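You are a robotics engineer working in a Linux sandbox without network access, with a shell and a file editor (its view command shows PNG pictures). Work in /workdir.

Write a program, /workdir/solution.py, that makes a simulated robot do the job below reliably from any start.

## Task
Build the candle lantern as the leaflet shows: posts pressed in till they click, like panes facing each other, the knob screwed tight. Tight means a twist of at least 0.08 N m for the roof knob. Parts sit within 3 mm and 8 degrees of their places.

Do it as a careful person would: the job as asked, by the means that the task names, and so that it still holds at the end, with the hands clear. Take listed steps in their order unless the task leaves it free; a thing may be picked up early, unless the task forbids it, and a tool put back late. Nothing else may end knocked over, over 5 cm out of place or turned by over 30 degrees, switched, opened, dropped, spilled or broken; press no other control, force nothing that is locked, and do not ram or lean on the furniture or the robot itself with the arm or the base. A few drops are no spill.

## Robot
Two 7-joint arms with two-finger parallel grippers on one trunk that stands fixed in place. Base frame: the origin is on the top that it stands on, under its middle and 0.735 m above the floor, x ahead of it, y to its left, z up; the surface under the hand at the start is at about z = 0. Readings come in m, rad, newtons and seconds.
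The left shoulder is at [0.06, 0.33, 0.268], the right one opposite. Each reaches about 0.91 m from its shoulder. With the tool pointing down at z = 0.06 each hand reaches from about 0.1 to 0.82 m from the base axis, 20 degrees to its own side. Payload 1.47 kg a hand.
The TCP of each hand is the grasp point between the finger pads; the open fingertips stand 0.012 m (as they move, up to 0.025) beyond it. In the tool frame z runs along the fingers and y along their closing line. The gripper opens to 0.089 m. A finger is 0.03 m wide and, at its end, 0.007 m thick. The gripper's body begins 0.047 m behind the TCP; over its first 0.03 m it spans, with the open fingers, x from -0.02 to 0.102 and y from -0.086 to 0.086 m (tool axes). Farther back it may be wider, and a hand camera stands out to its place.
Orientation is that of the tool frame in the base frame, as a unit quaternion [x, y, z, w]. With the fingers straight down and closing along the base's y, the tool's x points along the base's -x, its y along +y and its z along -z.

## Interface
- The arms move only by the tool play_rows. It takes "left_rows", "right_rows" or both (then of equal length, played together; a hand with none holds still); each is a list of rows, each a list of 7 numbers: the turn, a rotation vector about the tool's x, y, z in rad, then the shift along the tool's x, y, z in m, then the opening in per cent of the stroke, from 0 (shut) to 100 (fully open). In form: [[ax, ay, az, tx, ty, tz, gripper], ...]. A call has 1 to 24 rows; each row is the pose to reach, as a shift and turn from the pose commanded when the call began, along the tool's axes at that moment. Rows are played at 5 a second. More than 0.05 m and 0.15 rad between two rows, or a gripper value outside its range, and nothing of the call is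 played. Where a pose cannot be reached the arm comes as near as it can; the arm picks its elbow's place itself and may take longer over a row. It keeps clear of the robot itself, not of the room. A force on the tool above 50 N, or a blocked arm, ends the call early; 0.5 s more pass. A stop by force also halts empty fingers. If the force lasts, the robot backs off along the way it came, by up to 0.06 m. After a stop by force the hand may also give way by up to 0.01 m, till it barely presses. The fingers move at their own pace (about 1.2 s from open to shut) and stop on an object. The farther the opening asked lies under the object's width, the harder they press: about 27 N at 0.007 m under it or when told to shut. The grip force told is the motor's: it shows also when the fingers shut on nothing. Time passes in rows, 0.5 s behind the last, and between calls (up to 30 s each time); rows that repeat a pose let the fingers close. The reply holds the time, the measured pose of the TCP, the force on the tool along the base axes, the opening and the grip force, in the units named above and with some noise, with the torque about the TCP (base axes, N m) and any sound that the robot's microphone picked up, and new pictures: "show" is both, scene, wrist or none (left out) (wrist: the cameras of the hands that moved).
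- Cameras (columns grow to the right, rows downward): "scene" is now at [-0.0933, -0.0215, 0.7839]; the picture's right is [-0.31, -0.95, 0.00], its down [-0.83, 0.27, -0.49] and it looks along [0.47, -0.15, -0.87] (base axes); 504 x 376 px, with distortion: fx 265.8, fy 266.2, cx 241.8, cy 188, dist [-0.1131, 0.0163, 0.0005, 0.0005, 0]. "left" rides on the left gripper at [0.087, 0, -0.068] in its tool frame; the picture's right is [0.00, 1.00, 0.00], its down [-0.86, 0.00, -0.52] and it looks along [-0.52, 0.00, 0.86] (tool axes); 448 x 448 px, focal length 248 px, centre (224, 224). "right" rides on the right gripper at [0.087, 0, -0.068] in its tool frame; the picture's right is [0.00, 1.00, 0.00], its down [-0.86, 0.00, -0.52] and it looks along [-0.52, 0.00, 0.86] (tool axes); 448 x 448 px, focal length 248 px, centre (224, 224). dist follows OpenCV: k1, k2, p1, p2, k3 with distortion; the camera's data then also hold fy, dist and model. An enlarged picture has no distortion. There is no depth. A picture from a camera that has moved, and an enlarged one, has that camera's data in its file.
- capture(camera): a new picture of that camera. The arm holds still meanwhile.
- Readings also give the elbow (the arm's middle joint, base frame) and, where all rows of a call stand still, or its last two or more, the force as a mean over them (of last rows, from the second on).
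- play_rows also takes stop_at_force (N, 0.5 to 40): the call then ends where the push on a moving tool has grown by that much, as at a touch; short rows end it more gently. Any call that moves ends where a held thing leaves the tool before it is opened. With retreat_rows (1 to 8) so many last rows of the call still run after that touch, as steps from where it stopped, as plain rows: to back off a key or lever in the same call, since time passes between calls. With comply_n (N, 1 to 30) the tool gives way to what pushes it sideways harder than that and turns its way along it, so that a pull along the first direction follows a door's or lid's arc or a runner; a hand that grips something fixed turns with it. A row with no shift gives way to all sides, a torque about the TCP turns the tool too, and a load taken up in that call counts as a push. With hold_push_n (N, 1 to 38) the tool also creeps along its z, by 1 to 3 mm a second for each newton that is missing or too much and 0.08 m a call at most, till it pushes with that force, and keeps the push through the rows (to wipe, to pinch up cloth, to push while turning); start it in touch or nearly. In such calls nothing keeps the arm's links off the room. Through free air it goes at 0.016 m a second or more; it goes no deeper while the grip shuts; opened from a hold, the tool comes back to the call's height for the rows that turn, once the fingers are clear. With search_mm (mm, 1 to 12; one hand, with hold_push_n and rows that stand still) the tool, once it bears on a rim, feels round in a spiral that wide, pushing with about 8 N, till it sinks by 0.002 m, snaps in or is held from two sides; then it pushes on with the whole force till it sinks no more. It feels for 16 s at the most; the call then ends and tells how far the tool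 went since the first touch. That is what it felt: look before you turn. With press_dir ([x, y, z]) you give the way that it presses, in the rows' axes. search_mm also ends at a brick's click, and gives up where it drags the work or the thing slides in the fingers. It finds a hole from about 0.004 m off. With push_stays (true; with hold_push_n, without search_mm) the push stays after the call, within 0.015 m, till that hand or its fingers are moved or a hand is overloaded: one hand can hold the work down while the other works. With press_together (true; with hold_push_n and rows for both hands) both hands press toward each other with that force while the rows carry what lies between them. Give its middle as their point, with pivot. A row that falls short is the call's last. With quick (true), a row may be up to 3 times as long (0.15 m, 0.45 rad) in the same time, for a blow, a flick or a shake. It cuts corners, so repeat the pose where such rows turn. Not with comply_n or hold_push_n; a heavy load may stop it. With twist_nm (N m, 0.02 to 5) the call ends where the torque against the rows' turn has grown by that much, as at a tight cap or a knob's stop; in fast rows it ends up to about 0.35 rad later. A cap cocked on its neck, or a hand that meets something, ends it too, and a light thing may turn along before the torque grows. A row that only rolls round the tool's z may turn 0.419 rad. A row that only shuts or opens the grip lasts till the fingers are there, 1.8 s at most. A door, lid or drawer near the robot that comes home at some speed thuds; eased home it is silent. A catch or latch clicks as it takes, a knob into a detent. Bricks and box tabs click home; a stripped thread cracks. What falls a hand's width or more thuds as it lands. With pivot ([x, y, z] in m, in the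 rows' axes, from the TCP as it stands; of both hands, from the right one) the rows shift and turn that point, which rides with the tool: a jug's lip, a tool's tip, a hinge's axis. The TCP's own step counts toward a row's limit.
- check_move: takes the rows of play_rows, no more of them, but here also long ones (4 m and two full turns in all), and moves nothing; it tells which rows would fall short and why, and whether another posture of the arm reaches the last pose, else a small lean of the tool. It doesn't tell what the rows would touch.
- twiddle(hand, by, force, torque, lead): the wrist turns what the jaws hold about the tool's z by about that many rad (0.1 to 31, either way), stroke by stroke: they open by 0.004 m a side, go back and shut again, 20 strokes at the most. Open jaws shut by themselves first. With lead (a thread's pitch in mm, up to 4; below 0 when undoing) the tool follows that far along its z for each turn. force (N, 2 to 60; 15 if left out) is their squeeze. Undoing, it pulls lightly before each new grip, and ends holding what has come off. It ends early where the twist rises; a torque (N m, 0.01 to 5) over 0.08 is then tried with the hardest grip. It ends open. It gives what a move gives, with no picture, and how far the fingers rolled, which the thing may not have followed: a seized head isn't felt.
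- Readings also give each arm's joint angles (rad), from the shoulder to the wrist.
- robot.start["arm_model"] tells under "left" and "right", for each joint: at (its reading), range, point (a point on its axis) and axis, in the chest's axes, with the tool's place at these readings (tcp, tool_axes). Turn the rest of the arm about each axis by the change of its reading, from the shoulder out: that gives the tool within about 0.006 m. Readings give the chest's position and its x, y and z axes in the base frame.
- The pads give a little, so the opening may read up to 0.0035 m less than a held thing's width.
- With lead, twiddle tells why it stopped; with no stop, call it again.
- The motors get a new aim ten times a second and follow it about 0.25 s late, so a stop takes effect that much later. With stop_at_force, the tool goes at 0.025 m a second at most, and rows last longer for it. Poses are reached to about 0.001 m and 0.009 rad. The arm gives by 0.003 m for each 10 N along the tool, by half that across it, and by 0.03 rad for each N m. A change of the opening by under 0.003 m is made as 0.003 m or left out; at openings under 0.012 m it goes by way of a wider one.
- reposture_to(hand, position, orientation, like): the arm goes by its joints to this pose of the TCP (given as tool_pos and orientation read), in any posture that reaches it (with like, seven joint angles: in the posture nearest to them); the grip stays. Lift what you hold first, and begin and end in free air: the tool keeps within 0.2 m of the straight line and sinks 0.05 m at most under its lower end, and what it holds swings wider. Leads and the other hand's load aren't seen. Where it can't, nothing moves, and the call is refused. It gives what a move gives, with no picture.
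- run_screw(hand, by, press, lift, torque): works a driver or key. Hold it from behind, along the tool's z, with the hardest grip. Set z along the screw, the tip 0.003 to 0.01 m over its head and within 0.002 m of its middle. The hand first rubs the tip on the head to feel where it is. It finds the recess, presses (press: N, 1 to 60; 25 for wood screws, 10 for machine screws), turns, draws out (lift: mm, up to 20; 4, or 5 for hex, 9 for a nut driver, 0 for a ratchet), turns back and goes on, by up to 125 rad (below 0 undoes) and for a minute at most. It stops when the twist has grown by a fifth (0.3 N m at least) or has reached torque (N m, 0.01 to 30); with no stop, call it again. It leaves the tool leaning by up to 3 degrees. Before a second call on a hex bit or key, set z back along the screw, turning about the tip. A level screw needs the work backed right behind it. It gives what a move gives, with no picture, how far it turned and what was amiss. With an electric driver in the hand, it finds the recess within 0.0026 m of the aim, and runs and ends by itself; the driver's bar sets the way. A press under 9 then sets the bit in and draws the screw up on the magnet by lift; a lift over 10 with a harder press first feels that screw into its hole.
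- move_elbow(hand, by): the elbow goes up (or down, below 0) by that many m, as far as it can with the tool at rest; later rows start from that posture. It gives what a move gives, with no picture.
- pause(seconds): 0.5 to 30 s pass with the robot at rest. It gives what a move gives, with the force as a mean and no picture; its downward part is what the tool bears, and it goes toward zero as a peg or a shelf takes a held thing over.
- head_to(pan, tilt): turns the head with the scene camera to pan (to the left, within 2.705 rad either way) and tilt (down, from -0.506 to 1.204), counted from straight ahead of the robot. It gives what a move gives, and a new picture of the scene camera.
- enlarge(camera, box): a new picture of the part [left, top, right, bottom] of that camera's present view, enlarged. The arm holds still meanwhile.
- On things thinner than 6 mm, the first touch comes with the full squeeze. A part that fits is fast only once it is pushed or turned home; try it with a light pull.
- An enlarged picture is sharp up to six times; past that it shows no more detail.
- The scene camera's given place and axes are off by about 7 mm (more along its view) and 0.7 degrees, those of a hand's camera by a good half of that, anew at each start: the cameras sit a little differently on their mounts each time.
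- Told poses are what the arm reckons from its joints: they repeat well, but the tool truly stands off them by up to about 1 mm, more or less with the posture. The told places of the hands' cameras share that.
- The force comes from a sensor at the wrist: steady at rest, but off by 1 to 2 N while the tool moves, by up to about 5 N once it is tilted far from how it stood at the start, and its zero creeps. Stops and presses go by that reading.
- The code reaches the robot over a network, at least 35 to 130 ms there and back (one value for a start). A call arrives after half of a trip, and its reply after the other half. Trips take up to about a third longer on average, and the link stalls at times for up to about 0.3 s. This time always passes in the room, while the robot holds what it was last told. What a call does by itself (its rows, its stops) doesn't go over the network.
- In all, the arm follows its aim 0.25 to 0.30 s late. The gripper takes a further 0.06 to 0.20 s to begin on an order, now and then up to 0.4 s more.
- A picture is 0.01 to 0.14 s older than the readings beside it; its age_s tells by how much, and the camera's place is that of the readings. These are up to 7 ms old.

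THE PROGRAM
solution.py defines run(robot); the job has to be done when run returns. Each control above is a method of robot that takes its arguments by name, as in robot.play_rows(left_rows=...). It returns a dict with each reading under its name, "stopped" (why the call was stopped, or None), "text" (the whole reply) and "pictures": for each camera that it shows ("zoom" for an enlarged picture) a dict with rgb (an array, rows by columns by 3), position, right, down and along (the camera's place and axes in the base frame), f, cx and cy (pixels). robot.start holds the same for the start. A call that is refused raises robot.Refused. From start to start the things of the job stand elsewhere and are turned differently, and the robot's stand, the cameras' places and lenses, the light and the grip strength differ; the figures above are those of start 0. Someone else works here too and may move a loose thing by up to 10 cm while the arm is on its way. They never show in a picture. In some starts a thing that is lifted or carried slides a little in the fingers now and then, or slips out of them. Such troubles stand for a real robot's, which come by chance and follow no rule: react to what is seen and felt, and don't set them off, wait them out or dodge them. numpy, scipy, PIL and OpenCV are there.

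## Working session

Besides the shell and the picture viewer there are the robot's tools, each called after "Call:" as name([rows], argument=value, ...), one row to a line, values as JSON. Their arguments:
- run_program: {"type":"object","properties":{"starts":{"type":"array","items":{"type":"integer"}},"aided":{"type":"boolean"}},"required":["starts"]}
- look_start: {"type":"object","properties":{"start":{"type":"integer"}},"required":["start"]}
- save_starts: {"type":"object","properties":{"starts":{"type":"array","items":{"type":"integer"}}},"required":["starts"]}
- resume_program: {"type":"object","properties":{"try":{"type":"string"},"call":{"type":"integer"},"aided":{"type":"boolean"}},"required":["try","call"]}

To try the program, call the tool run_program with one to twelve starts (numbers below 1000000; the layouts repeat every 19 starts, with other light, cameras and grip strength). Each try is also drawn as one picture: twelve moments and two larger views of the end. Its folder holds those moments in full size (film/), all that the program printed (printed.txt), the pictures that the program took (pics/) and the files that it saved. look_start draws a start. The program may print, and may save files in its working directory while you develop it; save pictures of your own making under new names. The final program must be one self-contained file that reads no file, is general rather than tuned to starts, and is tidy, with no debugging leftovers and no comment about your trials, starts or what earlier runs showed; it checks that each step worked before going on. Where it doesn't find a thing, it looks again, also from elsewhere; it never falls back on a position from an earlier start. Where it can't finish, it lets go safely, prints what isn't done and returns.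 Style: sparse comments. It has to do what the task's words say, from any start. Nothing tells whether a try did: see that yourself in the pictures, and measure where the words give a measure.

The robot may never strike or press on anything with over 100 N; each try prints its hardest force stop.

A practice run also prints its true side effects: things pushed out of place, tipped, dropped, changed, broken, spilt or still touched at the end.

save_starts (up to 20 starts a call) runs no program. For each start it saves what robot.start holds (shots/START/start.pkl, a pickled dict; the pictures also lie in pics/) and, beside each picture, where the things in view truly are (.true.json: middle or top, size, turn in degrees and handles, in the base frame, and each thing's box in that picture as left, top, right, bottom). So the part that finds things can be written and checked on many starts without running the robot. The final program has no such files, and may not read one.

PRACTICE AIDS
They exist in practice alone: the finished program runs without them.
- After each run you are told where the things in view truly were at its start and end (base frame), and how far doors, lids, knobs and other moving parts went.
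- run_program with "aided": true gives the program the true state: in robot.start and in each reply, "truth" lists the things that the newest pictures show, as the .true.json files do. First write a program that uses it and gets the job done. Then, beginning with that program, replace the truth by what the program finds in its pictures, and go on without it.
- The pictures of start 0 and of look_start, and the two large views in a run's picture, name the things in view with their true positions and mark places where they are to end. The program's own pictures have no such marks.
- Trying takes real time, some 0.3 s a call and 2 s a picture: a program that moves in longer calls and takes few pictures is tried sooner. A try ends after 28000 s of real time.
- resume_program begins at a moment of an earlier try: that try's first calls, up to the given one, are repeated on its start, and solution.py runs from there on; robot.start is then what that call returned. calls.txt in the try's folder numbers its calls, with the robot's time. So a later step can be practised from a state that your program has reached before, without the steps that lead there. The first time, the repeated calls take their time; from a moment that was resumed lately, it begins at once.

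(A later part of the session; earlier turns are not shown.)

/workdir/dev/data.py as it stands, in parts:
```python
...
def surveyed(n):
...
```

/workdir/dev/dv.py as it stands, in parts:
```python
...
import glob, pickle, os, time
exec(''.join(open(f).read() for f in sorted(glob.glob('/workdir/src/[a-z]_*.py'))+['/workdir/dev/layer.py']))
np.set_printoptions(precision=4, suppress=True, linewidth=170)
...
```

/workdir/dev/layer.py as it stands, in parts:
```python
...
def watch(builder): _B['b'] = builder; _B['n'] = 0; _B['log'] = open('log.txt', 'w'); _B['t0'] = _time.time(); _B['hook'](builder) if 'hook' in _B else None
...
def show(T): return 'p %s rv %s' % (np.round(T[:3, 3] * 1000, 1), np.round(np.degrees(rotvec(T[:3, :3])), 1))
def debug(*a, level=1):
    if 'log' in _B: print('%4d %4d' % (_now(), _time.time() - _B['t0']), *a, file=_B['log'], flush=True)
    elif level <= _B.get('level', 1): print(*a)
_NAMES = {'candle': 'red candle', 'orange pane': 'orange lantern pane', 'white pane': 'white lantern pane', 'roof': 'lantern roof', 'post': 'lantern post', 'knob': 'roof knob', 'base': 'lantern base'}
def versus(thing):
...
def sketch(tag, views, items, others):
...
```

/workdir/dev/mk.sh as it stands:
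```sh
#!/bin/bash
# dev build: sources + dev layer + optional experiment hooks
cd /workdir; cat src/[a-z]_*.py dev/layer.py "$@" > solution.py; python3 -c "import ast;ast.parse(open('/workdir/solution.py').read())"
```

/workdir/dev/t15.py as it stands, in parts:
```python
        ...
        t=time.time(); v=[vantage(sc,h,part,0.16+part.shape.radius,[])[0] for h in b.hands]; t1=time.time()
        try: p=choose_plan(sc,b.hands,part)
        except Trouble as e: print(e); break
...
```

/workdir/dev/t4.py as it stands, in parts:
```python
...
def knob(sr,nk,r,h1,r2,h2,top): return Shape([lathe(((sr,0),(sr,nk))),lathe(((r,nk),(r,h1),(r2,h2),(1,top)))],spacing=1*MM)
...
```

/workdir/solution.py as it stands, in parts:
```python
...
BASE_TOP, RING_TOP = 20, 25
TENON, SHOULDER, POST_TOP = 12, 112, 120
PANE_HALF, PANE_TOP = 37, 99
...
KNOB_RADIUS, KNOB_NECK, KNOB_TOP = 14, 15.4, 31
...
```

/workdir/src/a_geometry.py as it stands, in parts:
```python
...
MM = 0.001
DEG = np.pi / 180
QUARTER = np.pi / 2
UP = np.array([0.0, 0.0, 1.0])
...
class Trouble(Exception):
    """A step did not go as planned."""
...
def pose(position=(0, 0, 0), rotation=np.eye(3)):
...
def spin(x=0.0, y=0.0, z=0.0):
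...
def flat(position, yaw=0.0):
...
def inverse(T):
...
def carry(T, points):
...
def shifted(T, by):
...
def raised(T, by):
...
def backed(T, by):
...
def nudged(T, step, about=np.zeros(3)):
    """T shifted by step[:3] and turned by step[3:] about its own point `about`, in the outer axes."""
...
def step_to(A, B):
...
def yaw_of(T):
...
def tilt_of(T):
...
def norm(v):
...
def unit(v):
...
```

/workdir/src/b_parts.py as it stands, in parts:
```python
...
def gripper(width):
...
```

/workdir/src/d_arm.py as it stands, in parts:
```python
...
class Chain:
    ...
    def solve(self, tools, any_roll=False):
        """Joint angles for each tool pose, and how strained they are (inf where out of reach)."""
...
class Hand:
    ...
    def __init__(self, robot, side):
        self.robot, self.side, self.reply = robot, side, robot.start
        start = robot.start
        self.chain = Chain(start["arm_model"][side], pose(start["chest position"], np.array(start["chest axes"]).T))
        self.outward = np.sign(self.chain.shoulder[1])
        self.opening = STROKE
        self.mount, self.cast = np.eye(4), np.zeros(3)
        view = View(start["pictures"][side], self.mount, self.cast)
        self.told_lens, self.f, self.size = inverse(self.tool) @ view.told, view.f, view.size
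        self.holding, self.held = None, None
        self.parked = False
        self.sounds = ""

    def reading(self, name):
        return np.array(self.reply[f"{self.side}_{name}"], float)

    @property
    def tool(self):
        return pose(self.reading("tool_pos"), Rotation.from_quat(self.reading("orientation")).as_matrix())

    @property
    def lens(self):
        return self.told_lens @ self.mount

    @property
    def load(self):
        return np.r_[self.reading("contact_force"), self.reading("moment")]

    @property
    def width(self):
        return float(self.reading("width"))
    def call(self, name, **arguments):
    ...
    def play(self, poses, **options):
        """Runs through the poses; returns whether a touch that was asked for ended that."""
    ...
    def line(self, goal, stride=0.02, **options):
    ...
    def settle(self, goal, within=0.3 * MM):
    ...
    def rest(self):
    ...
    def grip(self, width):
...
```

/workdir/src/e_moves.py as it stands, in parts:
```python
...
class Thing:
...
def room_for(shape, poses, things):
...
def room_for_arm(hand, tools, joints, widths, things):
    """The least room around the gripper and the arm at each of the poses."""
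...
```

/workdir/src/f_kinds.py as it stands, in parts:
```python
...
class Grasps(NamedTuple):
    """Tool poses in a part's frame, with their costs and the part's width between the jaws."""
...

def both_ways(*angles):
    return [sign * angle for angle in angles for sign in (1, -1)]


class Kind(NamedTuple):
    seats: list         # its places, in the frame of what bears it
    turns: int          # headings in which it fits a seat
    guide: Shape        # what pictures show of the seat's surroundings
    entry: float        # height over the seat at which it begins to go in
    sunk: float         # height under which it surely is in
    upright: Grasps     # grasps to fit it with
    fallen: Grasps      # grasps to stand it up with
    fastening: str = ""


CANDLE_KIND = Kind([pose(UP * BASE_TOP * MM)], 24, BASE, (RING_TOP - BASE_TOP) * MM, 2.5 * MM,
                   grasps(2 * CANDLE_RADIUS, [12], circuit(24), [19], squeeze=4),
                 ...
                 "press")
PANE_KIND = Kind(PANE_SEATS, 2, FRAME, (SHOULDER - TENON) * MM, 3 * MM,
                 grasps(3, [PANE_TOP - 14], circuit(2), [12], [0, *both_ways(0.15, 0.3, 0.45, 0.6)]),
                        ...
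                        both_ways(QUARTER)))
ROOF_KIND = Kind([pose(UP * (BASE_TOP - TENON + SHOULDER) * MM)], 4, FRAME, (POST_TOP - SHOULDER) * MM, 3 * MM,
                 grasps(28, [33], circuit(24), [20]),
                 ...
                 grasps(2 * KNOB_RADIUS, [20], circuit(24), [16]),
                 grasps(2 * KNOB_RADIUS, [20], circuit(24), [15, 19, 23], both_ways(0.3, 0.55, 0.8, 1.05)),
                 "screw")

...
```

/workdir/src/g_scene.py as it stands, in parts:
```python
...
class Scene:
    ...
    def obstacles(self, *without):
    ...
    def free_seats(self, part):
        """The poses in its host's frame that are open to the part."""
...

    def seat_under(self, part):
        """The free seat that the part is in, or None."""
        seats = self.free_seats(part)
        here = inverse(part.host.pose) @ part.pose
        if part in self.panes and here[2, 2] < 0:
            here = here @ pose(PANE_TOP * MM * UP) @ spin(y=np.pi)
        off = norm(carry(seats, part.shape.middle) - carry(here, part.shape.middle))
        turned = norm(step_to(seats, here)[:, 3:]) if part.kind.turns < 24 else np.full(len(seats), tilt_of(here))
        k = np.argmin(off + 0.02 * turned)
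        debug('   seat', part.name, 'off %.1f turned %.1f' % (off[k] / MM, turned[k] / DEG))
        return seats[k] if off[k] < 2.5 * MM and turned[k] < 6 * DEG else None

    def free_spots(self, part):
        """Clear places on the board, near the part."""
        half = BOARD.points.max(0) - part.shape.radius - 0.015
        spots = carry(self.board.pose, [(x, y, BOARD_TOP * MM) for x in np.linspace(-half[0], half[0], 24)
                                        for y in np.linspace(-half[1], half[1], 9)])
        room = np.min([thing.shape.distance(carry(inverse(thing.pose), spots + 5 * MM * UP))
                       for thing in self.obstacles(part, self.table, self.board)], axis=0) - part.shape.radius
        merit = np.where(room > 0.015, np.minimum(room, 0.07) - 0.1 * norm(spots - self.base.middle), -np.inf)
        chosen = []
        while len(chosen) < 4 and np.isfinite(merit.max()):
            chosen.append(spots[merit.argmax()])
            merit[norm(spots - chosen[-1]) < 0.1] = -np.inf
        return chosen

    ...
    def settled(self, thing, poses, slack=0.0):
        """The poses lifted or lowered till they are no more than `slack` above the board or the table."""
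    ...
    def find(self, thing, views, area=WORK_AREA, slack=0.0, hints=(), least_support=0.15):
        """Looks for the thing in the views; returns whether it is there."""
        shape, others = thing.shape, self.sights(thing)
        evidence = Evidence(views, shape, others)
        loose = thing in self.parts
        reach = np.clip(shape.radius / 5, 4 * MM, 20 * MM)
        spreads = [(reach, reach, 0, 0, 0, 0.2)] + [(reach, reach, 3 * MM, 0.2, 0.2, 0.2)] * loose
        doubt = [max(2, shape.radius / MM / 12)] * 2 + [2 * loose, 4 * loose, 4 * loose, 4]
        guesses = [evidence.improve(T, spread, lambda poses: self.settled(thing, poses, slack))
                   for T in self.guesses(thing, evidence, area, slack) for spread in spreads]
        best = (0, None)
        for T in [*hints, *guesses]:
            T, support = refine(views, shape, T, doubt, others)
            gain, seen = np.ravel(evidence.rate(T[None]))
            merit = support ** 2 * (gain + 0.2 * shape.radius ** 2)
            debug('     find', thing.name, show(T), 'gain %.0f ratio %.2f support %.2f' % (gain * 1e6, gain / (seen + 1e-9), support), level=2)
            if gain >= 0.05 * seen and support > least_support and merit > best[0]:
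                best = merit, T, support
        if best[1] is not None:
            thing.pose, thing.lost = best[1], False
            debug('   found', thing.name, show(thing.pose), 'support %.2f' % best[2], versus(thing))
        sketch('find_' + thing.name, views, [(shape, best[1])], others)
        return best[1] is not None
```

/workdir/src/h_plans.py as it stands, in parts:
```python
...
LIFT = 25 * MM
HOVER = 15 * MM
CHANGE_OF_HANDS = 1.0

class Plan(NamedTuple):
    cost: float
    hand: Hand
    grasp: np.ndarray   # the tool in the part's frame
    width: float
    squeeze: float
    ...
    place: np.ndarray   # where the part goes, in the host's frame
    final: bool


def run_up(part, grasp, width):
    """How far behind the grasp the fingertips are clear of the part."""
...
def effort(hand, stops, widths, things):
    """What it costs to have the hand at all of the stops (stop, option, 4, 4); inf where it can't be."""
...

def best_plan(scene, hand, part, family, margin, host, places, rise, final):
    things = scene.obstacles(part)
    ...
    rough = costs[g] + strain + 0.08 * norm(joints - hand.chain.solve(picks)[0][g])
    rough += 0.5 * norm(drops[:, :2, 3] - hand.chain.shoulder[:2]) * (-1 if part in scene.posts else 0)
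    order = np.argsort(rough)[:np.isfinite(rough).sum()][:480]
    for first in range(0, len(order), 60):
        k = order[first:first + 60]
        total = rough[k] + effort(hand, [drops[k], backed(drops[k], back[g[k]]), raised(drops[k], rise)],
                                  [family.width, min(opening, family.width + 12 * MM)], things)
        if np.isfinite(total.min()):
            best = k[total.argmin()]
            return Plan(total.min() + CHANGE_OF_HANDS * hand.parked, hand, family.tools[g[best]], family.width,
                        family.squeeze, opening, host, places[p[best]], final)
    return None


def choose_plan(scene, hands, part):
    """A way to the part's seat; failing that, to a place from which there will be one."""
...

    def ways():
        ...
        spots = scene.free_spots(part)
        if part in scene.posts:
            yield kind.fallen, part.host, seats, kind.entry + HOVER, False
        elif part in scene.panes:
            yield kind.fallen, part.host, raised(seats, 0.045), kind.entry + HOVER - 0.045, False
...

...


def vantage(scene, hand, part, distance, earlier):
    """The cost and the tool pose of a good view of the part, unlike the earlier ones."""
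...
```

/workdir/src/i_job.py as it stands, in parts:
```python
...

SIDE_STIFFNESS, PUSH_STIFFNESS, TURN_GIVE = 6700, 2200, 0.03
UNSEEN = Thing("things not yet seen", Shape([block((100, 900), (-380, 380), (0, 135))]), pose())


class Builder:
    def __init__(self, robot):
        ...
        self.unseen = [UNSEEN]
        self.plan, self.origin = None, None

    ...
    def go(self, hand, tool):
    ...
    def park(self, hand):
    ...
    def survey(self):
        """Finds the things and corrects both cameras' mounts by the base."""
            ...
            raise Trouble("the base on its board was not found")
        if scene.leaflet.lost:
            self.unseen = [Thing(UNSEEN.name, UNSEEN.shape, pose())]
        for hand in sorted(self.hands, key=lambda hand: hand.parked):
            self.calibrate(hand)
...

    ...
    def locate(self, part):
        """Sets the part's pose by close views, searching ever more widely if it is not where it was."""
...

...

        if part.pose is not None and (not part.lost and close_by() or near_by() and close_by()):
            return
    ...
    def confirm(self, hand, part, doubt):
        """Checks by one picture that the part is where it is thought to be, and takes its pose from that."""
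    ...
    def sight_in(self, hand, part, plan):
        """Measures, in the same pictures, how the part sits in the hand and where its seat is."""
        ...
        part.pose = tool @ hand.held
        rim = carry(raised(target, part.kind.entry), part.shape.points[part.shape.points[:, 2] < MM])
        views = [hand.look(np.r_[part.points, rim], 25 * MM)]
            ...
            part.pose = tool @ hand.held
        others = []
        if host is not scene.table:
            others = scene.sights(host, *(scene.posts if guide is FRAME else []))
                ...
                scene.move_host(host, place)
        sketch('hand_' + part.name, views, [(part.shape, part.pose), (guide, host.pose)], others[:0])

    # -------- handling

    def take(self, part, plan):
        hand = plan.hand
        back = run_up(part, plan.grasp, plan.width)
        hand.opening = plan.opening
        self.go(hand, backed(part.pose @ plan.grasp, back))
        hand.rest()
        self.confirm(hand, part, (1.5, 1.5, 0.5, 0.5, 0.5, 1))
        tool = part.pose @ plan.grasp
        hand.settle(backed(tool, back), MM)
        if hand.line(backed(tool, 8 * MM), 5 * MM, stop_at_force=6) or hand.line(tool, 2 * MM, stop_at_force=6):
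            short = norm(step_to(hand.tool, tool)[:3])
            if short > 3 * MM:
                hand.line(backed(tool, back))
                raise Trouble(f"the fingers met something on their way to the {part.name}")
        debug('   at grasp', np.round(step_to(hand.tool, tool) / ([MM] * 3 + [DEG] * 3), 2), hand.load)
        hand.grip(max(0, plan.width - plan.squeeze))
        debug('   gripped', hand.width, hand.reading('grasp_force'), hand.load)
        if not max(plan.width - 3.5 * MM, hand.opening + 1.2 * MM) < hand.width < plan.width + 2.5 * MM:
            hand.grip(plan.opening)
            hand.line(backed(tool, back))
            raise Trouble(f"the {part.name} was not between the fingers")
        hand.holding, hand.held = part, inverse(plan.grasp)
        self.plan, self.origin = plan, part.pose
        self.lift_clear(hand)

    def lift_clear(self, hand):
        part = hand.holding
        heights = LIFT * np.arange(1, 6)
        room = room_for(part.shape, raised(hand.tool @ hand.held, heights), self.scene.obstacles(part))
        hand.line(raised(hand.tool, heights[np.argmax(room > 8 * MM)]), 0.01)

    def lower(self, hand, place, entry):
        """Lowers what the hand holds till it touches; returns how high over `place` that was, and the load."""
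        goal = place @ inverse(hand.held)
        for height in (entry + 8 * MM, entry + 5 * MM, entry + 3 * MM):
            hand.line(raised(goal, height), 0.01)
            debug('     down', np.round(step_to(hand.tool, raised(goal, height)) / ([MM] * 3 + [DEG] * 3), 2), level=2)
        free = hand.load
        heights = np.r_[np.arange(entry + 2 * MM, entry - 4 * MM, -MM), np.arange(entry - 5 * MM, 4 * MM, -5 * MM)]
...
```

View /workdir/v/a.png

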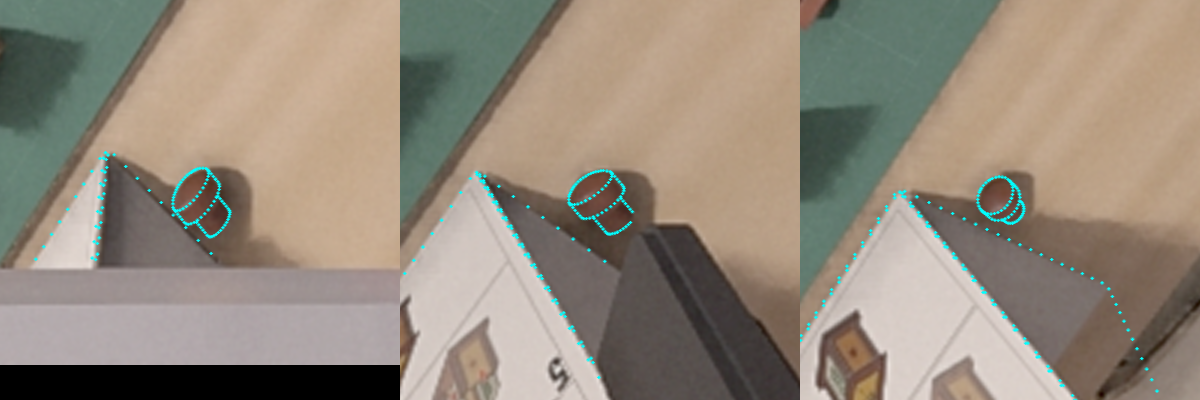

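```bash
cd /workdir && python3 - <<'E'
import re
def sub(f,a,b,n=1):
    s=open(f).read(); assert s.count(a)>=1,(f,a); open(f,'w').write(s.replace(a,b) if n==0 else s.replace(a,b,n))
f='src/f_kinds.py'
sub(f,'''def both_ways(*angles):
    return [sign * angle for angle in angles for sign in (1, -1)]
''','''def both_ways(*angles):
    return [sign * angle for angle in angles for sign in (1, -1)]


def end_to_end(length, depths):
    """Grasps that close along a round part's axis."""
    tools, costs = zip(*[(pose(UP * length * MM / 2) @ spin(z=angle) @ spin(x=side) @ pose((aside * MM, 0, -depth * MM)),
                          0.05 * (depth - depths[0] + abs(aside)))
                         for angle in circuit(24) for side in both_ways(QUARTER)
                         for depth in depths for aside in (0, -7, 7)])
    return Grasps(np.array(tools), np.array(costs), length * MM, 7 * MM)
''')
sub(f,'''    fastening: str = ""
''','''    fastening: str = ""
    spare: tuple = ()   # further grasps that only serve to move it
''')
sub(f,'''both_ways(0.3, 0.55, 0.8, 1.05)),
                 "screw")''','''both_ways(0.3, 0.55, 0.8, 1.05)),
                 "screw", (end_to_end(KNOB_TOP, [17, 20, 22]),))''')
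sub(f,"(RING_TOP - BASE_TOP) * MM, 2.5 * MM,","(RING_TOP - BASE_TOP) * MM, 3 * MM,")
sub(f,"(SHOULDER - TENON) * MM, 3 * MM,","(SHOULDER - TENON) * MM, 6 * MM,")
sub(f,"(POST_TOP - SHOULDER) * MM, 3 * MM,","(POST_TOP - SHOULDER) * MM, 4 * MM,")

f='src/g_scene.py'
s=open(f).read()
a=s.index('    def seat_under'); b=s.index('    def free_spots')
s=s[:a]+'''    def seat_under(self, part, begun=False):
        """The free seat that the part is in (or has at least begun to enter), or None."""
        seats = self.free_seats(part)
        here = inverse(part.host.pose) @ part.pose
        if part in self.panes and here[2, 2] < 0:
            here = here @ pose(PANE_TOP * MM * UP) @ spin(y=np.pi)
        point = np.zeros(3) if begun else part.shape.middle
        off = carry(here, point) - carry(seats, point)
        off[:, 2] -= np.clip(off[:, 2], 0, begun * (part.kind.entry - 3 * MM))
        turned = norm(step_to(seats, here)[:, 3:]) if part.kind.turns < 24 else np.full(len(seats), tilt_of(here))
        k = np.argmin(norm(off) + 0.02 * turned)
        debug('   seat', part.name, begun, 'off %s turned %.1f' % (np.round(off[k] / MM, 1), turned[k] / DEG))
        return seats[k] if norm(off[k]) < 2.5 * MM and turned[k] < (10 if begun else 6) * DEG else None

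'''+s[b:]
s=s.replace('''        best = (0, None)
''','''        best, most = None, 0
''').replace('''support > least_support and merit > best[0]:
                best = merit, T, support
        if best[1] is not None:
            thing.pose, thing.lost = best[1], False
            debug('   found', thing.name, show(thing.pose), 'support %.2f' % best[2], versus(thing))
        sketch('find_' + thing.name, views, [(shape, best[1])], others)
        return best[1] is not None''','''support > least_support and merit > most:
                best, most = T, merit
                debug_support = debug(None) or support
        if best is not None:
            thing.pose, thing.lost = best, False
            debug('   found', thing.name, show(thing.pose), 'support %.2f' % debug_support, versus(thing))
        sketch('find_' + thing.name, views, [(shape, best)], others)
        return best is not None''')
open(f,'w').write(s)
sub('dev/layer.py','''def debug(*a, level=1):
''','''def debug(*a, level=1):
    if a[0] is None: return
''')

f='src/h_plans.py'
sub(f,'''    final: bool
''','''    entry: float        # how far over that place it may first touch
    final: bool
''')
sub(f,"def best_plan(scene, hand, part, family, margin, host, places, rise, final):","def best_plan(scene, hand, part, family, margin, host, places, entry, final):")
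sub(f,'''    rough += 0.5 * norm(drops[:, :2, 3] - hand.chain.shoulder[:2]) * (-1 if part in scene.posts else 0)
''','''    if part in scene.posts:
        rough -= 0.5 * norm(drops[:, :2, 3] - hand.chain.shoulder[:2])
''')
sub(f,'''        total = rough[k] + effort(hand, [drops[k], backed(drops[k], back[g[k]]), raised(drops[k], rise)],
                                  [family.width, min(opening, family.width + 12 * MM)], things)
''','''        stops = [drops[k], backed(drops[k], back[g[k]]), raised(drops[k], entry + HOVER)]
        total = rough[k] + effort(hand, stops, [family.width, min(opening, family.width + RELEASE)], things)
''')
sub(f,"host, places[p[best]], final)","host, places[p[best]], entry, final)")
sub(f,"CHANGE_OF_HANDS = 1.0","RELEASE = 12 * MM\nCHANGE_OF_HANDS = 1.0")
s=open(f).read()
a=s.index('def choose_plan'); b=s.index('def vantage')
s=s[:a]+'''def choose_plan(scene, hands, part, seats):
    """A way to one of the seats; failing that, to a place from which there will be one."""
    kind = part.kind

    def ways():
        yield kind.upright, part.host, seats, kind.entry, True
        spots = scene.free_spots(part)
        if part in scene.posts:
            yield kind.fallen, part.host, seats, kind.entry, False
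        elif part in scene.panes:
            yield kind.fallen, part.host, raised(seats, 0.045), kind.entry - 0.045, False
        else:
            yield kind.fallen, scene.table, [flat(spot, a) for spot in spots for a in circuit(8)], 0, False
        attitude = shifted(part.pose, -part.middle)
        places = scene.settled(part, np.array([flat(spot, a) @ attitude for spot in spots for a in circuit(6)]))
        for family in (kind.upright, kind.fallen, *kind.spare):
            yield family, scene.table, places, 0, False

    for family, host, places, entry, final in ways():
        for margin in (10 * MM, 4 * MM):
            plans = [best_plan(scene, hand, part, family, margin, host, np.array(places), entry, final)
                     for hand in hands]
            debug('   plans', margin, [plan and round(plan.cost, 2) for plan in plans], level=2)
            if any(plans):
                return min(filter(None, plans), key=lambda plan: plan.cost)
    raise Trouble(f"no hand can get at the {part.name}")


'''+s[b:]
open(f,'w').write(s)

f='src/i_job.py'
s=open(f).read()
a=s.index('    # -------- handling')
s=s[:a]+'''    # -------- handling

    def take(self, part, plan):
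        hand = plan.hand
        back = run_up(part, plan.grasp, plan.width)
        hand.opening = plan.opening
        self.go(hand, backed(part.pose @ plan.grasp, back))
        hand.rest()
        self.confirm(hand, part, (1.5, 1.5, 0.5, 0.5, 0.5, 1))
        tool = part.pose @ plan.grasp
        hand.settle(backed(tool, back), MM)
        if hand.line(backed(tool, 8 * MM), 5 * MM, stop_at_force=6) or hand.line(tool, 2 * MM, stop_at_force=6):
            if norm(step_to(hand.tool, tool)[:3]) > 3 * MM:
                hand.line(backed(tool, back))
                raise Trouble(f"the fingers met something on their way to the {part.name}")
        debug('   at grasp', np.round(step_to(hand.tool, tool) / ([MM] * 3 + [DEG] * 3), 2), hand.load)
        hand.free = hand.load
        hand.grip(max(0, plan.width - plan.squeeze))
        debug('   gripped', hand.width, hand.reading('grasp_force'), hand.load)
        if not max(plan.width - 3.5 * MM, hand.opening + 1.2 * MM) < hand.width < plan.width + 2.5 * MM:
            hand.grip(plan.opening)
            hand.line(backed(tool, back))
            raise Trouble(f"the {part.name} was not between the fingers")
        hand.holding, hand.sounds = part, ""
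        hand.held = shifted(inverse(plan.grasp), (inverse(hand.tool) @ tool)[:3, 3] * [1, 0, 1])
        self.way_back = plan._replace(host=self.scene.table, place=part.pose, entry=0.02, final=False)

    def lift_clear(self, hand):
        part = hand.holding
        heights = LIFT * np.arange(1, 6)
        room = room_for(part.shape, raised(hand.tool @ hand.held, heights), self.scene.obstacles(part))
        hand.line(raised(hand.tool, heights[np.argmax(room > 8 * MM)]), 0.01)

    def lower(self, hand, place, entry):
        """Lowers what the hand holds till it touches; returns how high over `place` that was."""
        goal = place @ inverse(hand.held)
        for height in (HOVER, 8 * MM, 5 * MM, 3 * MM):
            hand.line(raised(goal, entry + height), 0.01)
        hand.free = hand.load
        heights = np.r_[np.arange(entry + 2 * MM, entry - 4 * MM, -MM), np.arange(entry - 5 * MM, 4 * MM, -5 * MM)]
        heights = np.r_[heights, np.arange(min(heights[-1] - MM, 3 * MM), -6 * MM, -MM)]
        hand.play(raised(goal, heights), stop_at_force=4)
        debug('   lowered', np.round(step_to(goal, hand.tool) / ([MM] * 3 + [DEG] * 3), 2), hand.push, hand.sounds)
        return hand.tool[2, 3] - goal[2, 3]

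    def bring(self, plan):
        """Carries what the hand holds to the plan's place and lowers it in."""
        hand, part = plan.hand, plan.hand.holding
        aside = np.zeros(3)
        self.lift_clear(hand)
        for _ in range(4):
            above = raised(plan.host.pose @ plan.place, plan.entry + HOVER) @ inverse(hand.held)
            if part is self.scene.roof:
                above = raised(above, 0.02) @ pose((-0.075, 0, 0))
            self.go(hand, above)
            hand.rest()
            self.sight_in(hand, part, plan)
            height = self.lower(hand, shifted(plan.host.pose @ plan.place, aside), plan.entry)
            if height < part.kind.sunk or plan.host is self.scene.table:
                return
            hand.play([raised(hand.tool, -2 * MM)] * 3)
            lever = np.array([-hand.push[4], hand.push[3], 0]) / max(hand.push[2], 2)
            debug('   BLOCKED', height, hand.push, lever)
            aside = aside - 0.5 * MM * unit(lever) * (norm(lever) > 0.012)
            hand.line(raised(hand.tool, plan.entry + HOVER - height), 0.01)
        raise Trouble(f"the {part.name} does not go in")

    def press(self, hand):
        """Pushes straight down in short steps, taking out any side load, till the click."""
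        upright = hand.tool
        for _ in range(24):
            push = hand.push
            debug('     press', push.round(2), np.round(step_to(upright, hand.tool) / ([MM] * 3 + [DEG] * 3), 2), level=2)
            if "snap" in hand.sounds or "click" in hand.sounds:
                debug('   snapped', push.round(1), hand.sounds)
                return
            if push[2] > 41:
                break
            step = step_to(hand.tool, upright) + np.r_[push[:3] / SIDE_STIFFNESS, push[3:] * TURN_GIVE]
            step[2] = -min(2.2 * MM, (43 - push[2]) / PUSH_STIFFNESS)
            hand.play([nudged(hand.tool, step)])
        self.let_go(hand)
        raise Trouble("the post did not click")

    def screw(self, hand, place):
        """Turns the knob down in bouts, setting the jaws back on its head after each, till it is tight twice over."""
        knob, hand.holding = hand.holding, None
        knob.pose = hand.tool @ hand.held
        height, tight = knob.pose[2, 3] - place[2, 3], 0
        head = carry(place, UP * inverse(hand.held)[2, 3])
        for _ in range(9):
            hand.call("twiddle", hand=hand.side, by=10, force=15, torque=TIGHTENING, lead=THREAD_PITCH / MM)
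            debug('   twiddled', hand.tool[:3, 3] - head, [l for l in hand.reply['text'].splitlines() if l.startswith(('fingers', 'strokes', 'stopped', 'heard'))])
            hand.opening = max(hand.width, (2 * KNOB_RADIUS + 8) * MM)
            tight = tight + 1 if "rose to the torque" in hand.reply["text"] else 0
            if tight == 2:
                return
            height = max(0, height - hand.reply.get("fingers rolled", 0) / (2 * np.pi) * THREAD_PITCH)
            hand.settle(flat(head + height * UP, yaw_of(hand.tool @ spin(y=np.pi))) @ spin(y=np.pi), 0.7 * MM)
        self.let_go(hand)
        raise Trouble(f"the {knob.name} did not come tight")

    def let_go(self, hand):
        """Takes the load off the tool, opens it and draws it back."""
        plan, part = self.way_back, hand.holding or self.scene.knob
        for _ in range(5 if hand.holding else 0):
            push = hand.push
            if push[2] < 2.5 and norm(push[:2]) < 2.5:
                break
            rise = 0.8 * min(push[2] - 1, 12) / PUSH_STIFFNESS
            hand.play([nudged(hand.tool, np.r_[push[:2] / SIDE_STIFFNESS, rise, push[3:] * TURN_GIVE])])
            debug('     ease', hand.push.round(2), level=2)
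        if hand.holding:
            part.pose, hand.holding = hand.tool @ hand.held, None
        hand.grip(min(plan.opening, plan.width + RELEASE))
        hand.line(backed(hand.tool, run_up(part, plan.grasp, plan.width)), 0.012)

    def put_back(self):
        for hand in self.hands:
            if hand.holding:
                self.bring(self.way_back)
                self.let_go(hand)

    def attempt(self, part):
        """Finds the part and takes it one step nearer to its seat; notes the seat if it is then seen in it."""
        scene, kind = self.scene, part.kind
        self.put_back()
        self.locate(part)
        part.seat = scene.seat_under(part) if part.fastened else None
        if part.seat is not None:
            return
        begun = scene.seat_under(part, begun=True) if kind.fastening else None
        plan = choose_plan(scene, self.hands, part, scene.free_seats(part) if begun is None else begun[None])
        debug('  plan', part.name, plan.hand.side, 'cost %.2f' % plan.cost, 'final' if plan.final else 'STAGE', show(plan.grasp), '->', show(plan.place))
        hand, part.fastened = plan.hand, not kind.fastening
        self.take(part, plan)
        if begun is None or not plan.final:
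            self.bring(plan)
        place = plan.host.pose @ plan.place
        if plan.final and kind.fastening == "press":
            self.press(hand)
        if plan.final and kind.fastening == "screw":
            self.screw(hand, place)
        part.fastened |= plan.final
        self.let_go(hand)
        part.pose = place
        if plan.final:
            self.confirm(hand, part, (1, 1, 1, 0.7, 0.7, 0.7))
            part.seat = scene.seat_under(part)

    def build(self):
        self.survey()
        for part in self.scene.parts:
            debug('PART', part.name)
            for _ in range(10):
                try:
                    self.attempt(part)
                except Trouble as trouble:
                    print(f"Trying again: {trouble}.")
                    debug('TROUBLE', trouble)
                if part.seat is not None:
                    part.pose = part.host.pose @ part.seat
                    break
            else:
                raise Trouble(f"the {part.name} could not be fitted")

    def withdraw(self):
        """Parks both hands; what could not be put back is lowered till it touches."""
        for hand in self.hands:
            if hand.holding:
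                hand.line(raised(hand.tool, -hand.tool[2, 3]), 5 * MM, stop_at_force=4)
                self.let_go(hand)
            self.park(hand)


def run(robot):
    builder = Builder(robot)
    watch(builder)
    for stage in (builder.build, builder.put_back, builder.withdraw):
        try:
            stage()
        except Trouble as trouble:
            print(f"Stopped: {trouble}.")
    missing = [part.name for part in builder.scene.parts if part.seat is None]
    print(f"Not done: {', '.join(missing)}." if missing else "The lantern is built.")
'''
s=s.replace("self.plan, self.origin = None, None","self.way_back = None")
s=s.replace('''        if scene.leaflet.lost:
            self.unseen = [Thing(UNSEEN.name, UNSEEN.shape, pose())]
''','')
s=s.replace('''SIDE_STIFFNESS, PUSH_STIFFNESS, TURN_GIVE = 6700, 2200, 0.03
''','''SIDE_STIFFNESS, PUSH_STIFFNESS, TURN_GIVE = 6700, 2200, 0.03
TIGHTENING, THREAD_PITCH = 0.12, 1 * MM
''')
s=s.replace('''        others = []
        if host is not scene.table:''','''        if host is not scene.table:''').replace("(guide, host.pose)], others[:0])","(guide, host.pose)], [])")
s=s.replace('''        if part.pose is not None and (not part.lost''','''        if part.lost and part.pose is not None:
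            part.pose = scene.settled(part, part.pose[None])[0]
        if part.pose is not None and (not part.lost''')
s=s.replace("raised(target, part.kind.entry)","raised(target, plan.entry)")
open(f,'w').write(s)

f='src/d_arm.py'
sub(f,'''        self.sounds = ""
''','''        self.free, self.sounds = np.zeros(6), ""
''')
sub(f,'''    @property
    def width(self):''','''    @property
    def push(self):
        """The load over what it was when the tool was last free."""
        return self.load - self.free

    @property
    def width(self):''')
sub('dev/t15.py','choose_plan(sc,b.hands,part)','choose_plan(sc,b.hands,part,sc.free_seats(part))')
E
cd dev; python3 t15.py 13 | tail -2 | cut -c1-190
```

```text
roof [1.07 0.33] right 0.60 True 0.048 p [-0.  0. 53.] rv [ 68.88 166.3   -0.  ] -> p [  0.   0. 120.] rv [0. 0. 0.] t 0.2 0.6
no hand can get at the knob
```

```bash
cd /workdir/dev && cat > t21.py <<'E'
from data import *
b=surveyed(13); sc=b.scene; k=sc.knob
fam=k.kind.spare[0]; tools=k.pose@fam.tools
keep=tools[:,2,2]<-0.4; tools=tools[keep]; print(keep.sum())
for w in (0.031,0.039):
  R={th.name:room_for(gripper(w),tools,[th]) for th in (sc.table,sc.leaflet,sc.board)}
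  m=np.min(list(R.values()),axis=0); o=np.argsort(-m)[:6]
  print(w,[(n,(r[o]*1000).round(1)) for n,r in R.items()]); print(tools[o,:3,2].round(2), tools[o,:3,0].round(2))
for h in b.hands:
    j,s=h.chain.solve(tools[o]); print(h.side,s.round(2), room_for_arm(h,tools[o],j,[.031,.039],sc.obstacles(k))*1000)
E
python3 t21.py
```

```text
144
0.031 [('table', array([-0.2, -1.1, -1.7, -2.2, -1.6, -3.3])), ('leaflet', array([ 3.2,  6.3,  2.1,  4.9, -2.3, -2.9])), ('board', array([40., 40., 40., 40., 40., 40.]))]
[[ 0.54 -0.39 -0.74]
 [ 0.72 -0.4  -0.56]
 [ 0.54 -0.39 -0.74]
 [ 0.72 -0.4  -0.56]
 [ 0.32 -0.36 -0.88]
 [ 0.32 -0.36 -0.88]] [[-0.79  0.07 -0.61]
 [ 0.62  0.03  0.78]
 [-0.79  0.07 -0.61]
 [ 0.62  0.03  0.78]
 [-0.9   0.17 -0.4 ]
 [-0.9   0.17 -0.4 ]]
0.039 [('table', array([-0.8, -1.8, -2.3, -2.1, -2.9, -3.9])), ('leaflet', array([ 2.3,  5.5,  1.2, -2.3,  4.1, -2.9])), ('board', array([40., 40., 40., 40., 40., 40.]))]
[[ 0.54 -0.39 -0.74]
 [ 0.72 -0.4  -0.56]
 [ 0.54 -0.39 -0.74]
 [ 0.32 -0.36 -0.88]
 [ 0.72 -0.4  -0.56]
 [ 0.32 -0.36 -0.88]] [[-0.79  0.07 -0.61]
 [ 0.62  0.03  0.78]
 [-0.79  0.07 -0.61]
 [-0.9   0.17 -0.4 ]
 [ 0.62  0.03  0.78]
 [-0.9   0.17 -0.4 ]]
left [0.03 0.24 0.03 0.04 0.24 0.04] [-0.7841 -1.7996 -2.2721 -2.312  -2.9213 -3.8643]
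right [inf inf inf inf inf inf] [-16.0084  -1.7996 -37.408  -37.5457  -2.9213 -39.0154]
```

```bash
cd /workdir && python3 - <<'E'
f='src/f_kinds.py'
s=open(f).read()
a=s.index('def end_to_end'); b=s.index('class Kind')
s=s[:a]+'''def end_to_end(length, depths, cant):
    """Grasps that close along a round part's axis, or `cant` off it."""
    middle = pose(UP * length * MM / 2)
    tools, costs = zip(*[(middle @ spin(z=angle) @ spin(x=QUARTER) @ spin(x=off) @ spin(z=roll)
                          @ pose((aside * MM, 0, -depth * MM)), 0.05 * (depth - depths[0] + abs(aside)))
                         for angle in circuit(24) for off in (0, -cant, cant) for roll in circuit(2)
                         for depth in depths for aside in (0, -6, 6)])
    return Grasps(np.array(tools), np.array(costs), length * MM, 7 * MM)


'''+s[b:]
s=s.replace("end_to_end(KNOB_TOP, [17, 20, 22])","end_to_end(KNOB_TOP, [16, 19], 0.3)")
open(f,'w').write(s)
E
cd dev; python3 t21.py | grep -v "^ \["; python3 t15.py 13 | tail -1 | cut -c1-190
```

```text
312
0.031 [('table', array([ 4. ,  1.9,  1.7,  1.3,  0.2, -0.4])), ('leaflet', array([2.2, 5.8, 7.6, 1. , 9.5, 4. ])), ('board', array([40. , 40. , 40. , 40. , 38.4, 40. ]))]
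[[ 0.39 -0.08 -0.92]
0.039 [('table', array([ 2.3,  2.2,  4.6,  1.9,  0.2, -0.1])), ('leaflet', array([5.7, 7.6, 2.2, 1. , 9.7, 3.9])), ('board', array([40. , 40. , 39.3, 39.3, 38.4, 40. ]))]
[[ 0.6  -0.11 -0.79]
left [ inf 0.37 0.72 0.58 0.    inf] [ 1.9489  1.6634  2.187   1.0232  0.1642 -0.4257]
right [0.   0.05 0.08 0.09 0.   0.  ] [ 1.9489  1.6634  2.187   1.0232  0.1642 -0.4257]
knob [1.54 1.13] right 4.65 False 0.051000000000000004 p [-4.7  17.53 21.11] rv [ -18.03  136.95 -100.99] -> p [459.72 100.1   18.16] rv [ 56.64 -53.86 -58.19] t 0.2 8.3
```

```bash
cd /workdir && dev/mk.sh && cat > dev/lg.sh <<'E'
#!/bin/bash
# short log view
for r in "$@"; do echo "=== $r"; grep -a "TROUBLE\|BLOCKED\|STAGE\|twiddled" /workdir/runs/$r/log.txt | sed -e 's/  */ /g' | cut -c1-190; tail -1 /workdir/runs/$r/log.txt | cut -c1-10; tail -2 /workdir/runs/$r/printed.txt | cut -c1-200; done
E
chmod +x dev/lg.sh
```

```text
(no output)
```

Call:
run_program(starts=[32,30,27,26,37,19], aided=true)

```text
start 32: the program ran to its end; ended at 645 s after 368 calls; force stops 0; side effects: none; picture: runs/015_start32/film.png
truly, at the start (base frame, m): red candle middle [0.288, 0.138, 0.015], turned 77.0 degrees; orange lantern pane middle [0.62, -0.092, 0.059], turned 0.0 degrees; orange lantern pane middle [0.735, 0.038, 0.059], turned 0.0 degrees; white lantern pane middle [0.735, -0.092, 0.059], turned 0.0 degrees; white lantern pane middle [0.62, 0.038, 0.059], turned 0.0 degrees; lantern roof middle [0.2, -0.08, 0.035], turned 0.0 degrees; lantern post middle [0.16, 0.055, 0.071], turned 0.0 degrees; lantern post middle [0.22, 0.055, 0.071], turned 0.0 degrees; lantern post middle [0.28, 0.055, 0.071], turned 0.0 degrees; lantern post middle [0.34,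 0.055, 0.071], turned 0.0 degrees; roof knob middle [0.565, 0.212, 0.013], turned -35.0 degrees; lantern base middle [0.46, -0.03, 0.022], turned 0.0 degrees; green work board middle [0.46, -0.02, 0.014], turned 0.0 degrees
truly, at the end (base frame, m): red candle middle [0.46, -0.029, 0.038], turned 80.0 degrees; orange lantern pane middle [0.46, 0.012, 0.079], turned 0.0 degrees; orange lantern pane middle [0.46, -0.072, 0.079], turned 0.0 degrees; white lantern pane middle [0.735, -0.092, 0.059], turned 0.0 degrees; white lantern pane middle [0.62, 0.038, 0.059], turned 0.0 degrees; lantern roof middle [0.2, -0.08, 0.035], turned 0.0 degrees; lantern post middle [0.502, -0.072, 0.077], turned -90.0 degrees; lantern post middle [0.502, 0.012, 0.077], turned -90.0 degrees; lantern post middle [0.418, 0.012, 0.077], turned 0.0 degrees; lantern post middle [0.418, -0.072, 0.077], turned 0.0 degrees; roof knob middle [0.565, 0.212, 0.013], turned -35.0 degrees
Trying again: no hand can get at the white pane.
Trying again: no hand can get at the white pane.
Trying again: no hand can get at the white pane.
Trying again: no hand can get at the white pane.
Trying again: no hand can get at the white pane.
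Trying again: no hand can get at the white pane.
Trying again: no hand can get at the white pane.
Trying again: no hand can get at the white pane.
Trying again: no hand can get at the white pane.
Trying again: no hand can get at the white pane.
Stopped: the white pane could not be fitted.
Not done: white pane, white pane, roof, knob.

start 30: the program ran to its end; ended at 1122 s after 610 calls; force stops 0; side effects: none; picture: runs/015_start30/film.png
truly, at the start (base frame, m): red candle middle [0.335, -0.05, 0.018], turned 0.0 degrees; orange lantern pane middle [0.62, -0.092, 0.059], turned 0.0 degrees; white lantern pane middle [0.735, -0.092, 0.059], turned 0.0 degrees; white lantern pane middle [0.62, 0.038, 0.059], turned 0.0 degrees; lantern roof middle [0.2, -0.08, 0.035], turned 0.0 degrees; lantern post middle [0.16, 0.055, 0.071], turned 0.0 degrees; lantern post middle [0.22, 0.055, 0.071], turned 0.0 degrees; lantern post middle [0.28, 0.055, 0.071], turned 0.0 degrees; lantern post middle [0.34, 0.055, 0.071], turned 0.0 degrees; roof knob middle [0.439, 0.207, 0.014], turned -161.0 degrees; lantern base middle [0.46, -0.03, 0.022], turned 0.0 degrees; green work board middle [0.46, -0.02, 0.014], turned 0.0 degrees
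truly, at the end (base frame, m): red candle middle [0.461, -0.029, 0.038], turned 15.0 degrees; orange lantern pane middle [0.46, -0.072, 0.079], turned 0.0 degrees; white lantern pane middle [0.418, -0.029, 0.079], turned -90.0 degrees; white lantern pane middle [0.502, -0.029, 0.079], turned -90.0 degrees; lantern roof middle [0.461, -0.03, 0.155], turned 0.0 degrees; lantern post middle [0.502, 0.012, 0.077], turned 0.0 degrees; lantern post middle [0.418, 0.012, 0.077], turned 0.0 degrees; lantern post middle [0.418, -0.072, 0.077], turned 0.0 degrees; lantern post middle [0.502, -0.072, 0.077], turned 0.0 degrees; roof knob middle [0.299, -0.079, 0.023], turned -100.0 degrees
Stopped: the knob could not be fitted.
Not done: knob.

start 27: the program ran to its end; ended at 1266 s after 686 calls; force stops 0; side effects: none; picture: runs/015_start27/film.png
truly, at the start (base frame, m): red candle middle [0.144, 0.14, 0.014], turned 89.0 degrees; orange lantern pane middle [0.62, -0.092, 0.059], turned 0.0 degrees; orange lantern pane middle [0.735, 0.038, 0.059], turned 0.0 degrees; white lantern pane middle [0.735, -0.092, 0.059], turned 0.0 degrees; white lantern pane middle [0.62, 0.038, 0.059], turned 0.0 degrees; lantern roof middle [0.2, -0.08, 0.035], turned 0.0 degrees; lantern post middle [0.16, 0.055, 0.071], turned 0.0 degrees; lantern post middle [0.22, 0.055, 0.071], turned 0.0 degrees; lantern post middle [0.28, 0.055, 0.071], turned 0.0 degrees; lantern post middle [0.34, 0.055, 0.071], turned 0.0 degrees; roof knob middle [0.325, -0.13, 0.025], turned 0.0 degrees; lantern base middle [0.46, -0.03, 0.022], turned 0.0 degrees; green work board middle [0.46, -0.02, 0.014], turned 0.0 degrees
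truly, at the end (base frame, m): red candle middle [0.46, -0.031, 0.038], turned 79.0 degrees; orange lantern pane middle [0.46, -0.073, 0.079], turned 0.0 degrees; white lantern pane middle [0.418, -0.031, 0.079], turned 90.0 degrees; white lantern pane middle [0.502, -0.03, 0.079], turned -90.0 degrees; lantern roof middle [0.46, -0.03, 0.155], turned 1.0 degrees; lantern post middle [0.418, -0.072, 0.077], turned -90.0 degrees; lantern post middle [0.502, 0.012, 0.077], turned -90.0 degrees; lantern post middle [0.418, 0.012, 0.077], turned 0.0 degrees; lantern post middle [0.502, -0.072, 0.077], turned 0.0 degrees; roof knob middle [0.46, -0.03, 0.187], turned 158.0 degrees
Trying again: the candle is not where it was.
Trying again: the post does not go in.
Trying again: the white pane does not go in.
Trying again: the white pane does not go in.
The lantern is built.

start 26: the program ran to its end; ended at 1236 s after 732 calls; force stops 0; side effects: none; picture: runs/015_start26/film.png
truly, at the start (base frame, m): red candle middle [0.257, 0.142, 0.014], turned -175.0 degrees; orange lantern pane middle [0.62, -0.092, 0.059], turned 0.0 degrees; orange lantern pane middle [0.735, 0.038, 0.059], turned 0.0 degrees; white lantern pane middle [0.735, -0.092, 0.059], turned 0.0 degrees; white lantern pane middle [0.62, 0.038, 0.059], turned 0.0 degrees; lantern roof middle [0.2, -0.08, 0.035], turned 0.0 degrees; lantern post middle [0.16, 0.055, 0.071], turned 0.0 degrees; lantern post middle [0.22, 0.055, 0.071], turned 0.0 degrees; lantern post middle [0.28, 0.055, 0.071], turned 0.0 degrees; lantern post middle [0.34, 0.055, 0.071], turned 0.0 degrees; roof knob middle [0.325, -0.13, 0.025], turned 0.0 degrees; lantern base middle [0.46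, -0.03, 0.022], turned 0.0 degrees; green work board middle [0.46, -0.02, 0.014], turned 0.0 degrees; lantern leaflet middle [0.758, 0.26, 0.133], turned 4.0 degrees
truly, at the end (base frame, m): red candle middle [0.46, -0.029, 0.038], turned -175.0 degrees; orange lantern pane middle [0.461, 0.011, 0.079], turned 0.0 degrees; white lantern pane middle [0.419, -0.031, 0.079], turned 90.0 degrees; white lantern pane middle [0.503, -0.03, 0.079], turned -90.0 degrees; lantern roof middle [0.461, -0.03, 0.155], turned 1.0 degrees; lantern post middle [0.419, -0.072, 0.077], turned -90.0 degrees; lantern post middle [0.503, -0.072, 0.077], turned -90.0 degrees; lantern post middle [0.419, 0.012, 0.077], turned 0.0 degrees; lantern post middle [0.503, 0.012, 0.077], turned 0.0 degrees; roof knob middle [0.461, -0.03, 0.187], turned 16.0 degrees
Trying again: the white pane does not go in.
Trying again: the white pane does not go in.
Trying again: the white pane does not go in.
Trying again: the white pane does not go in.
The lantern is built.

start 37: the program ran to its end; ended at 923 s after 472 calls; force stops 0; side effects: none; picture: runs/015_start37/film.png
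truly, at the start (base frame, m): red candle middle [0.335, -0.05, 0.018], turned 0.0 degrees; orange lantern pane middle [0.62, -0.092, 0.059], turned 0.0 degrees; orange lantern pane middle [0.735, 0.038, 0.059], turned 0.0 degrees; white lantern pane middle [0.735, -0.092, 0.059], turned 0.0 degrees; white lantern pane middle [0.62, 0.038, 0.059], turned 0.0 degrees; lantern roof middle [0.338, 0.156, 0.033], turned -6.0 degrees; lantern post middle [0.16, 0.055, 0.071], turned 0.0 degrees; lantern post middle [0.22, 0.055, 0.071], turned 0.0 degrees; lantern post middle [0.28, 0.055, 0.071], turned 0.0 degrees; lantern post middle [0.34, 0.055, 0.071], turned 0.0 degrees; roof knob middle [0.325, -0.13, 0.025], turned 0.0 degrees; lantern base middle [0.46, -0.03, 0.022], turned 0.0 degrees; green work board middle [0.46, -0.02, 0.014], turned 0.0 degrees; lantern leaflet middle [0.792, 0.272, 0.133], turned 1.0 degrees
truly, at the end (base frame, m): red candle middle [0.461, -0.03, 0.038], turned 17.0 degrees; orange lantern pane middle [0.419, -0.029, 0.079], turned 90.0 degrees; white lantern pane middle [0.461, 0.013, 0.079], turned 0.0 degrees; lantern roof middle [0.461, -0.029, 0.155], turned 0.0 degrees; lantern post middle [0.418, 0.013, 0.077], turned 1.0 degrees; lantern post middle [0.418, -0.071, 0.077], turned 0.0 degrees; lantern post middle [0.502, 0.012, 0.077], turned 0.0 degrees; lantern post middle [0.502, -0.072, 0.077], turned 0.0 degrees; roof knob middle [0.461, -0.029, 0.187], turned -113.0 degrees
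Trying again: the candle was not between the fingers.
The lantern is built.

start 19: the program ran to its end; ended at 934 s after 461 calls; force stops 0; side effects: none; picture: runs/015_start19/film.png
truly, at the start (base frame, m): red candle middle [0.385, -0.05, 0.018], turned 0.0 degrees; orange lantern pane middle [0.67, -0.092, 0.059], turned 0.0 degrees; orange lantern pane middle [0.785, 0.038, 0.059], turned 0.0 degrees; white lantern pane middle [0.785, -0.092, 0.059], turned 0.0 degrees; white lantern pane middle [0.67, 0.038, 0.059], turned 0.0 degrees; lantern roof middle [0.25, -0.08, 0.035], turned 0.0 degrees; lantern post middle [0.21, 0.055, 0.071], turned 0.0 degrees; lantern post middle [0.27, 0.055, 0.071], turned 0.0 degrees; lantern post middle [0.33, 0.055, 0.071], turned 0.0 degrees; lantern post middle [0.39, 0.055, 0.071], turned 0.0 degrees; roof knob middle [0.375, -0.13, 0.025], turned 0.0 degrees; lantern base middle [0.51, -0.03, 0.022], turned 0.0 degrees; green work board middle [0.51, -0.02, 0.014], turned 0.0 degrees; lantern leaflet middle [0.82, 0.264, 0.133], turned 5.0 degrees
truly, at the end (base frame, m): red candle middle [0.51, -0.03, 0.038], turned -45.0 degrees; white lantern pane middle [0.468, -0.029, 0.079], turned 90.0 degrees; white lantern pane middle [0.552, -0.029, 0.079], turned -90.0 degrees; lantern roof middle [0.51, -0.03, 0.155], turned 1.0 degrees; lantern post middle [0.468, 0.012, 0.077], turned 0.0 degrees; lantern post middle [0.552, 0.012, 0.077], turned 90.0 degrees; lantern post middle [0.468, -0.072, 0.077], turned 0.0 degrees; lantern post middle [0.552, -0.072, 0.077], turned 0.0 degrees; roof knob middle [0.51, -0.03, 0.187], turned 153.0 degrees
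Trying again: the fingers met something on their way to the candle.
The lantern is built.
```

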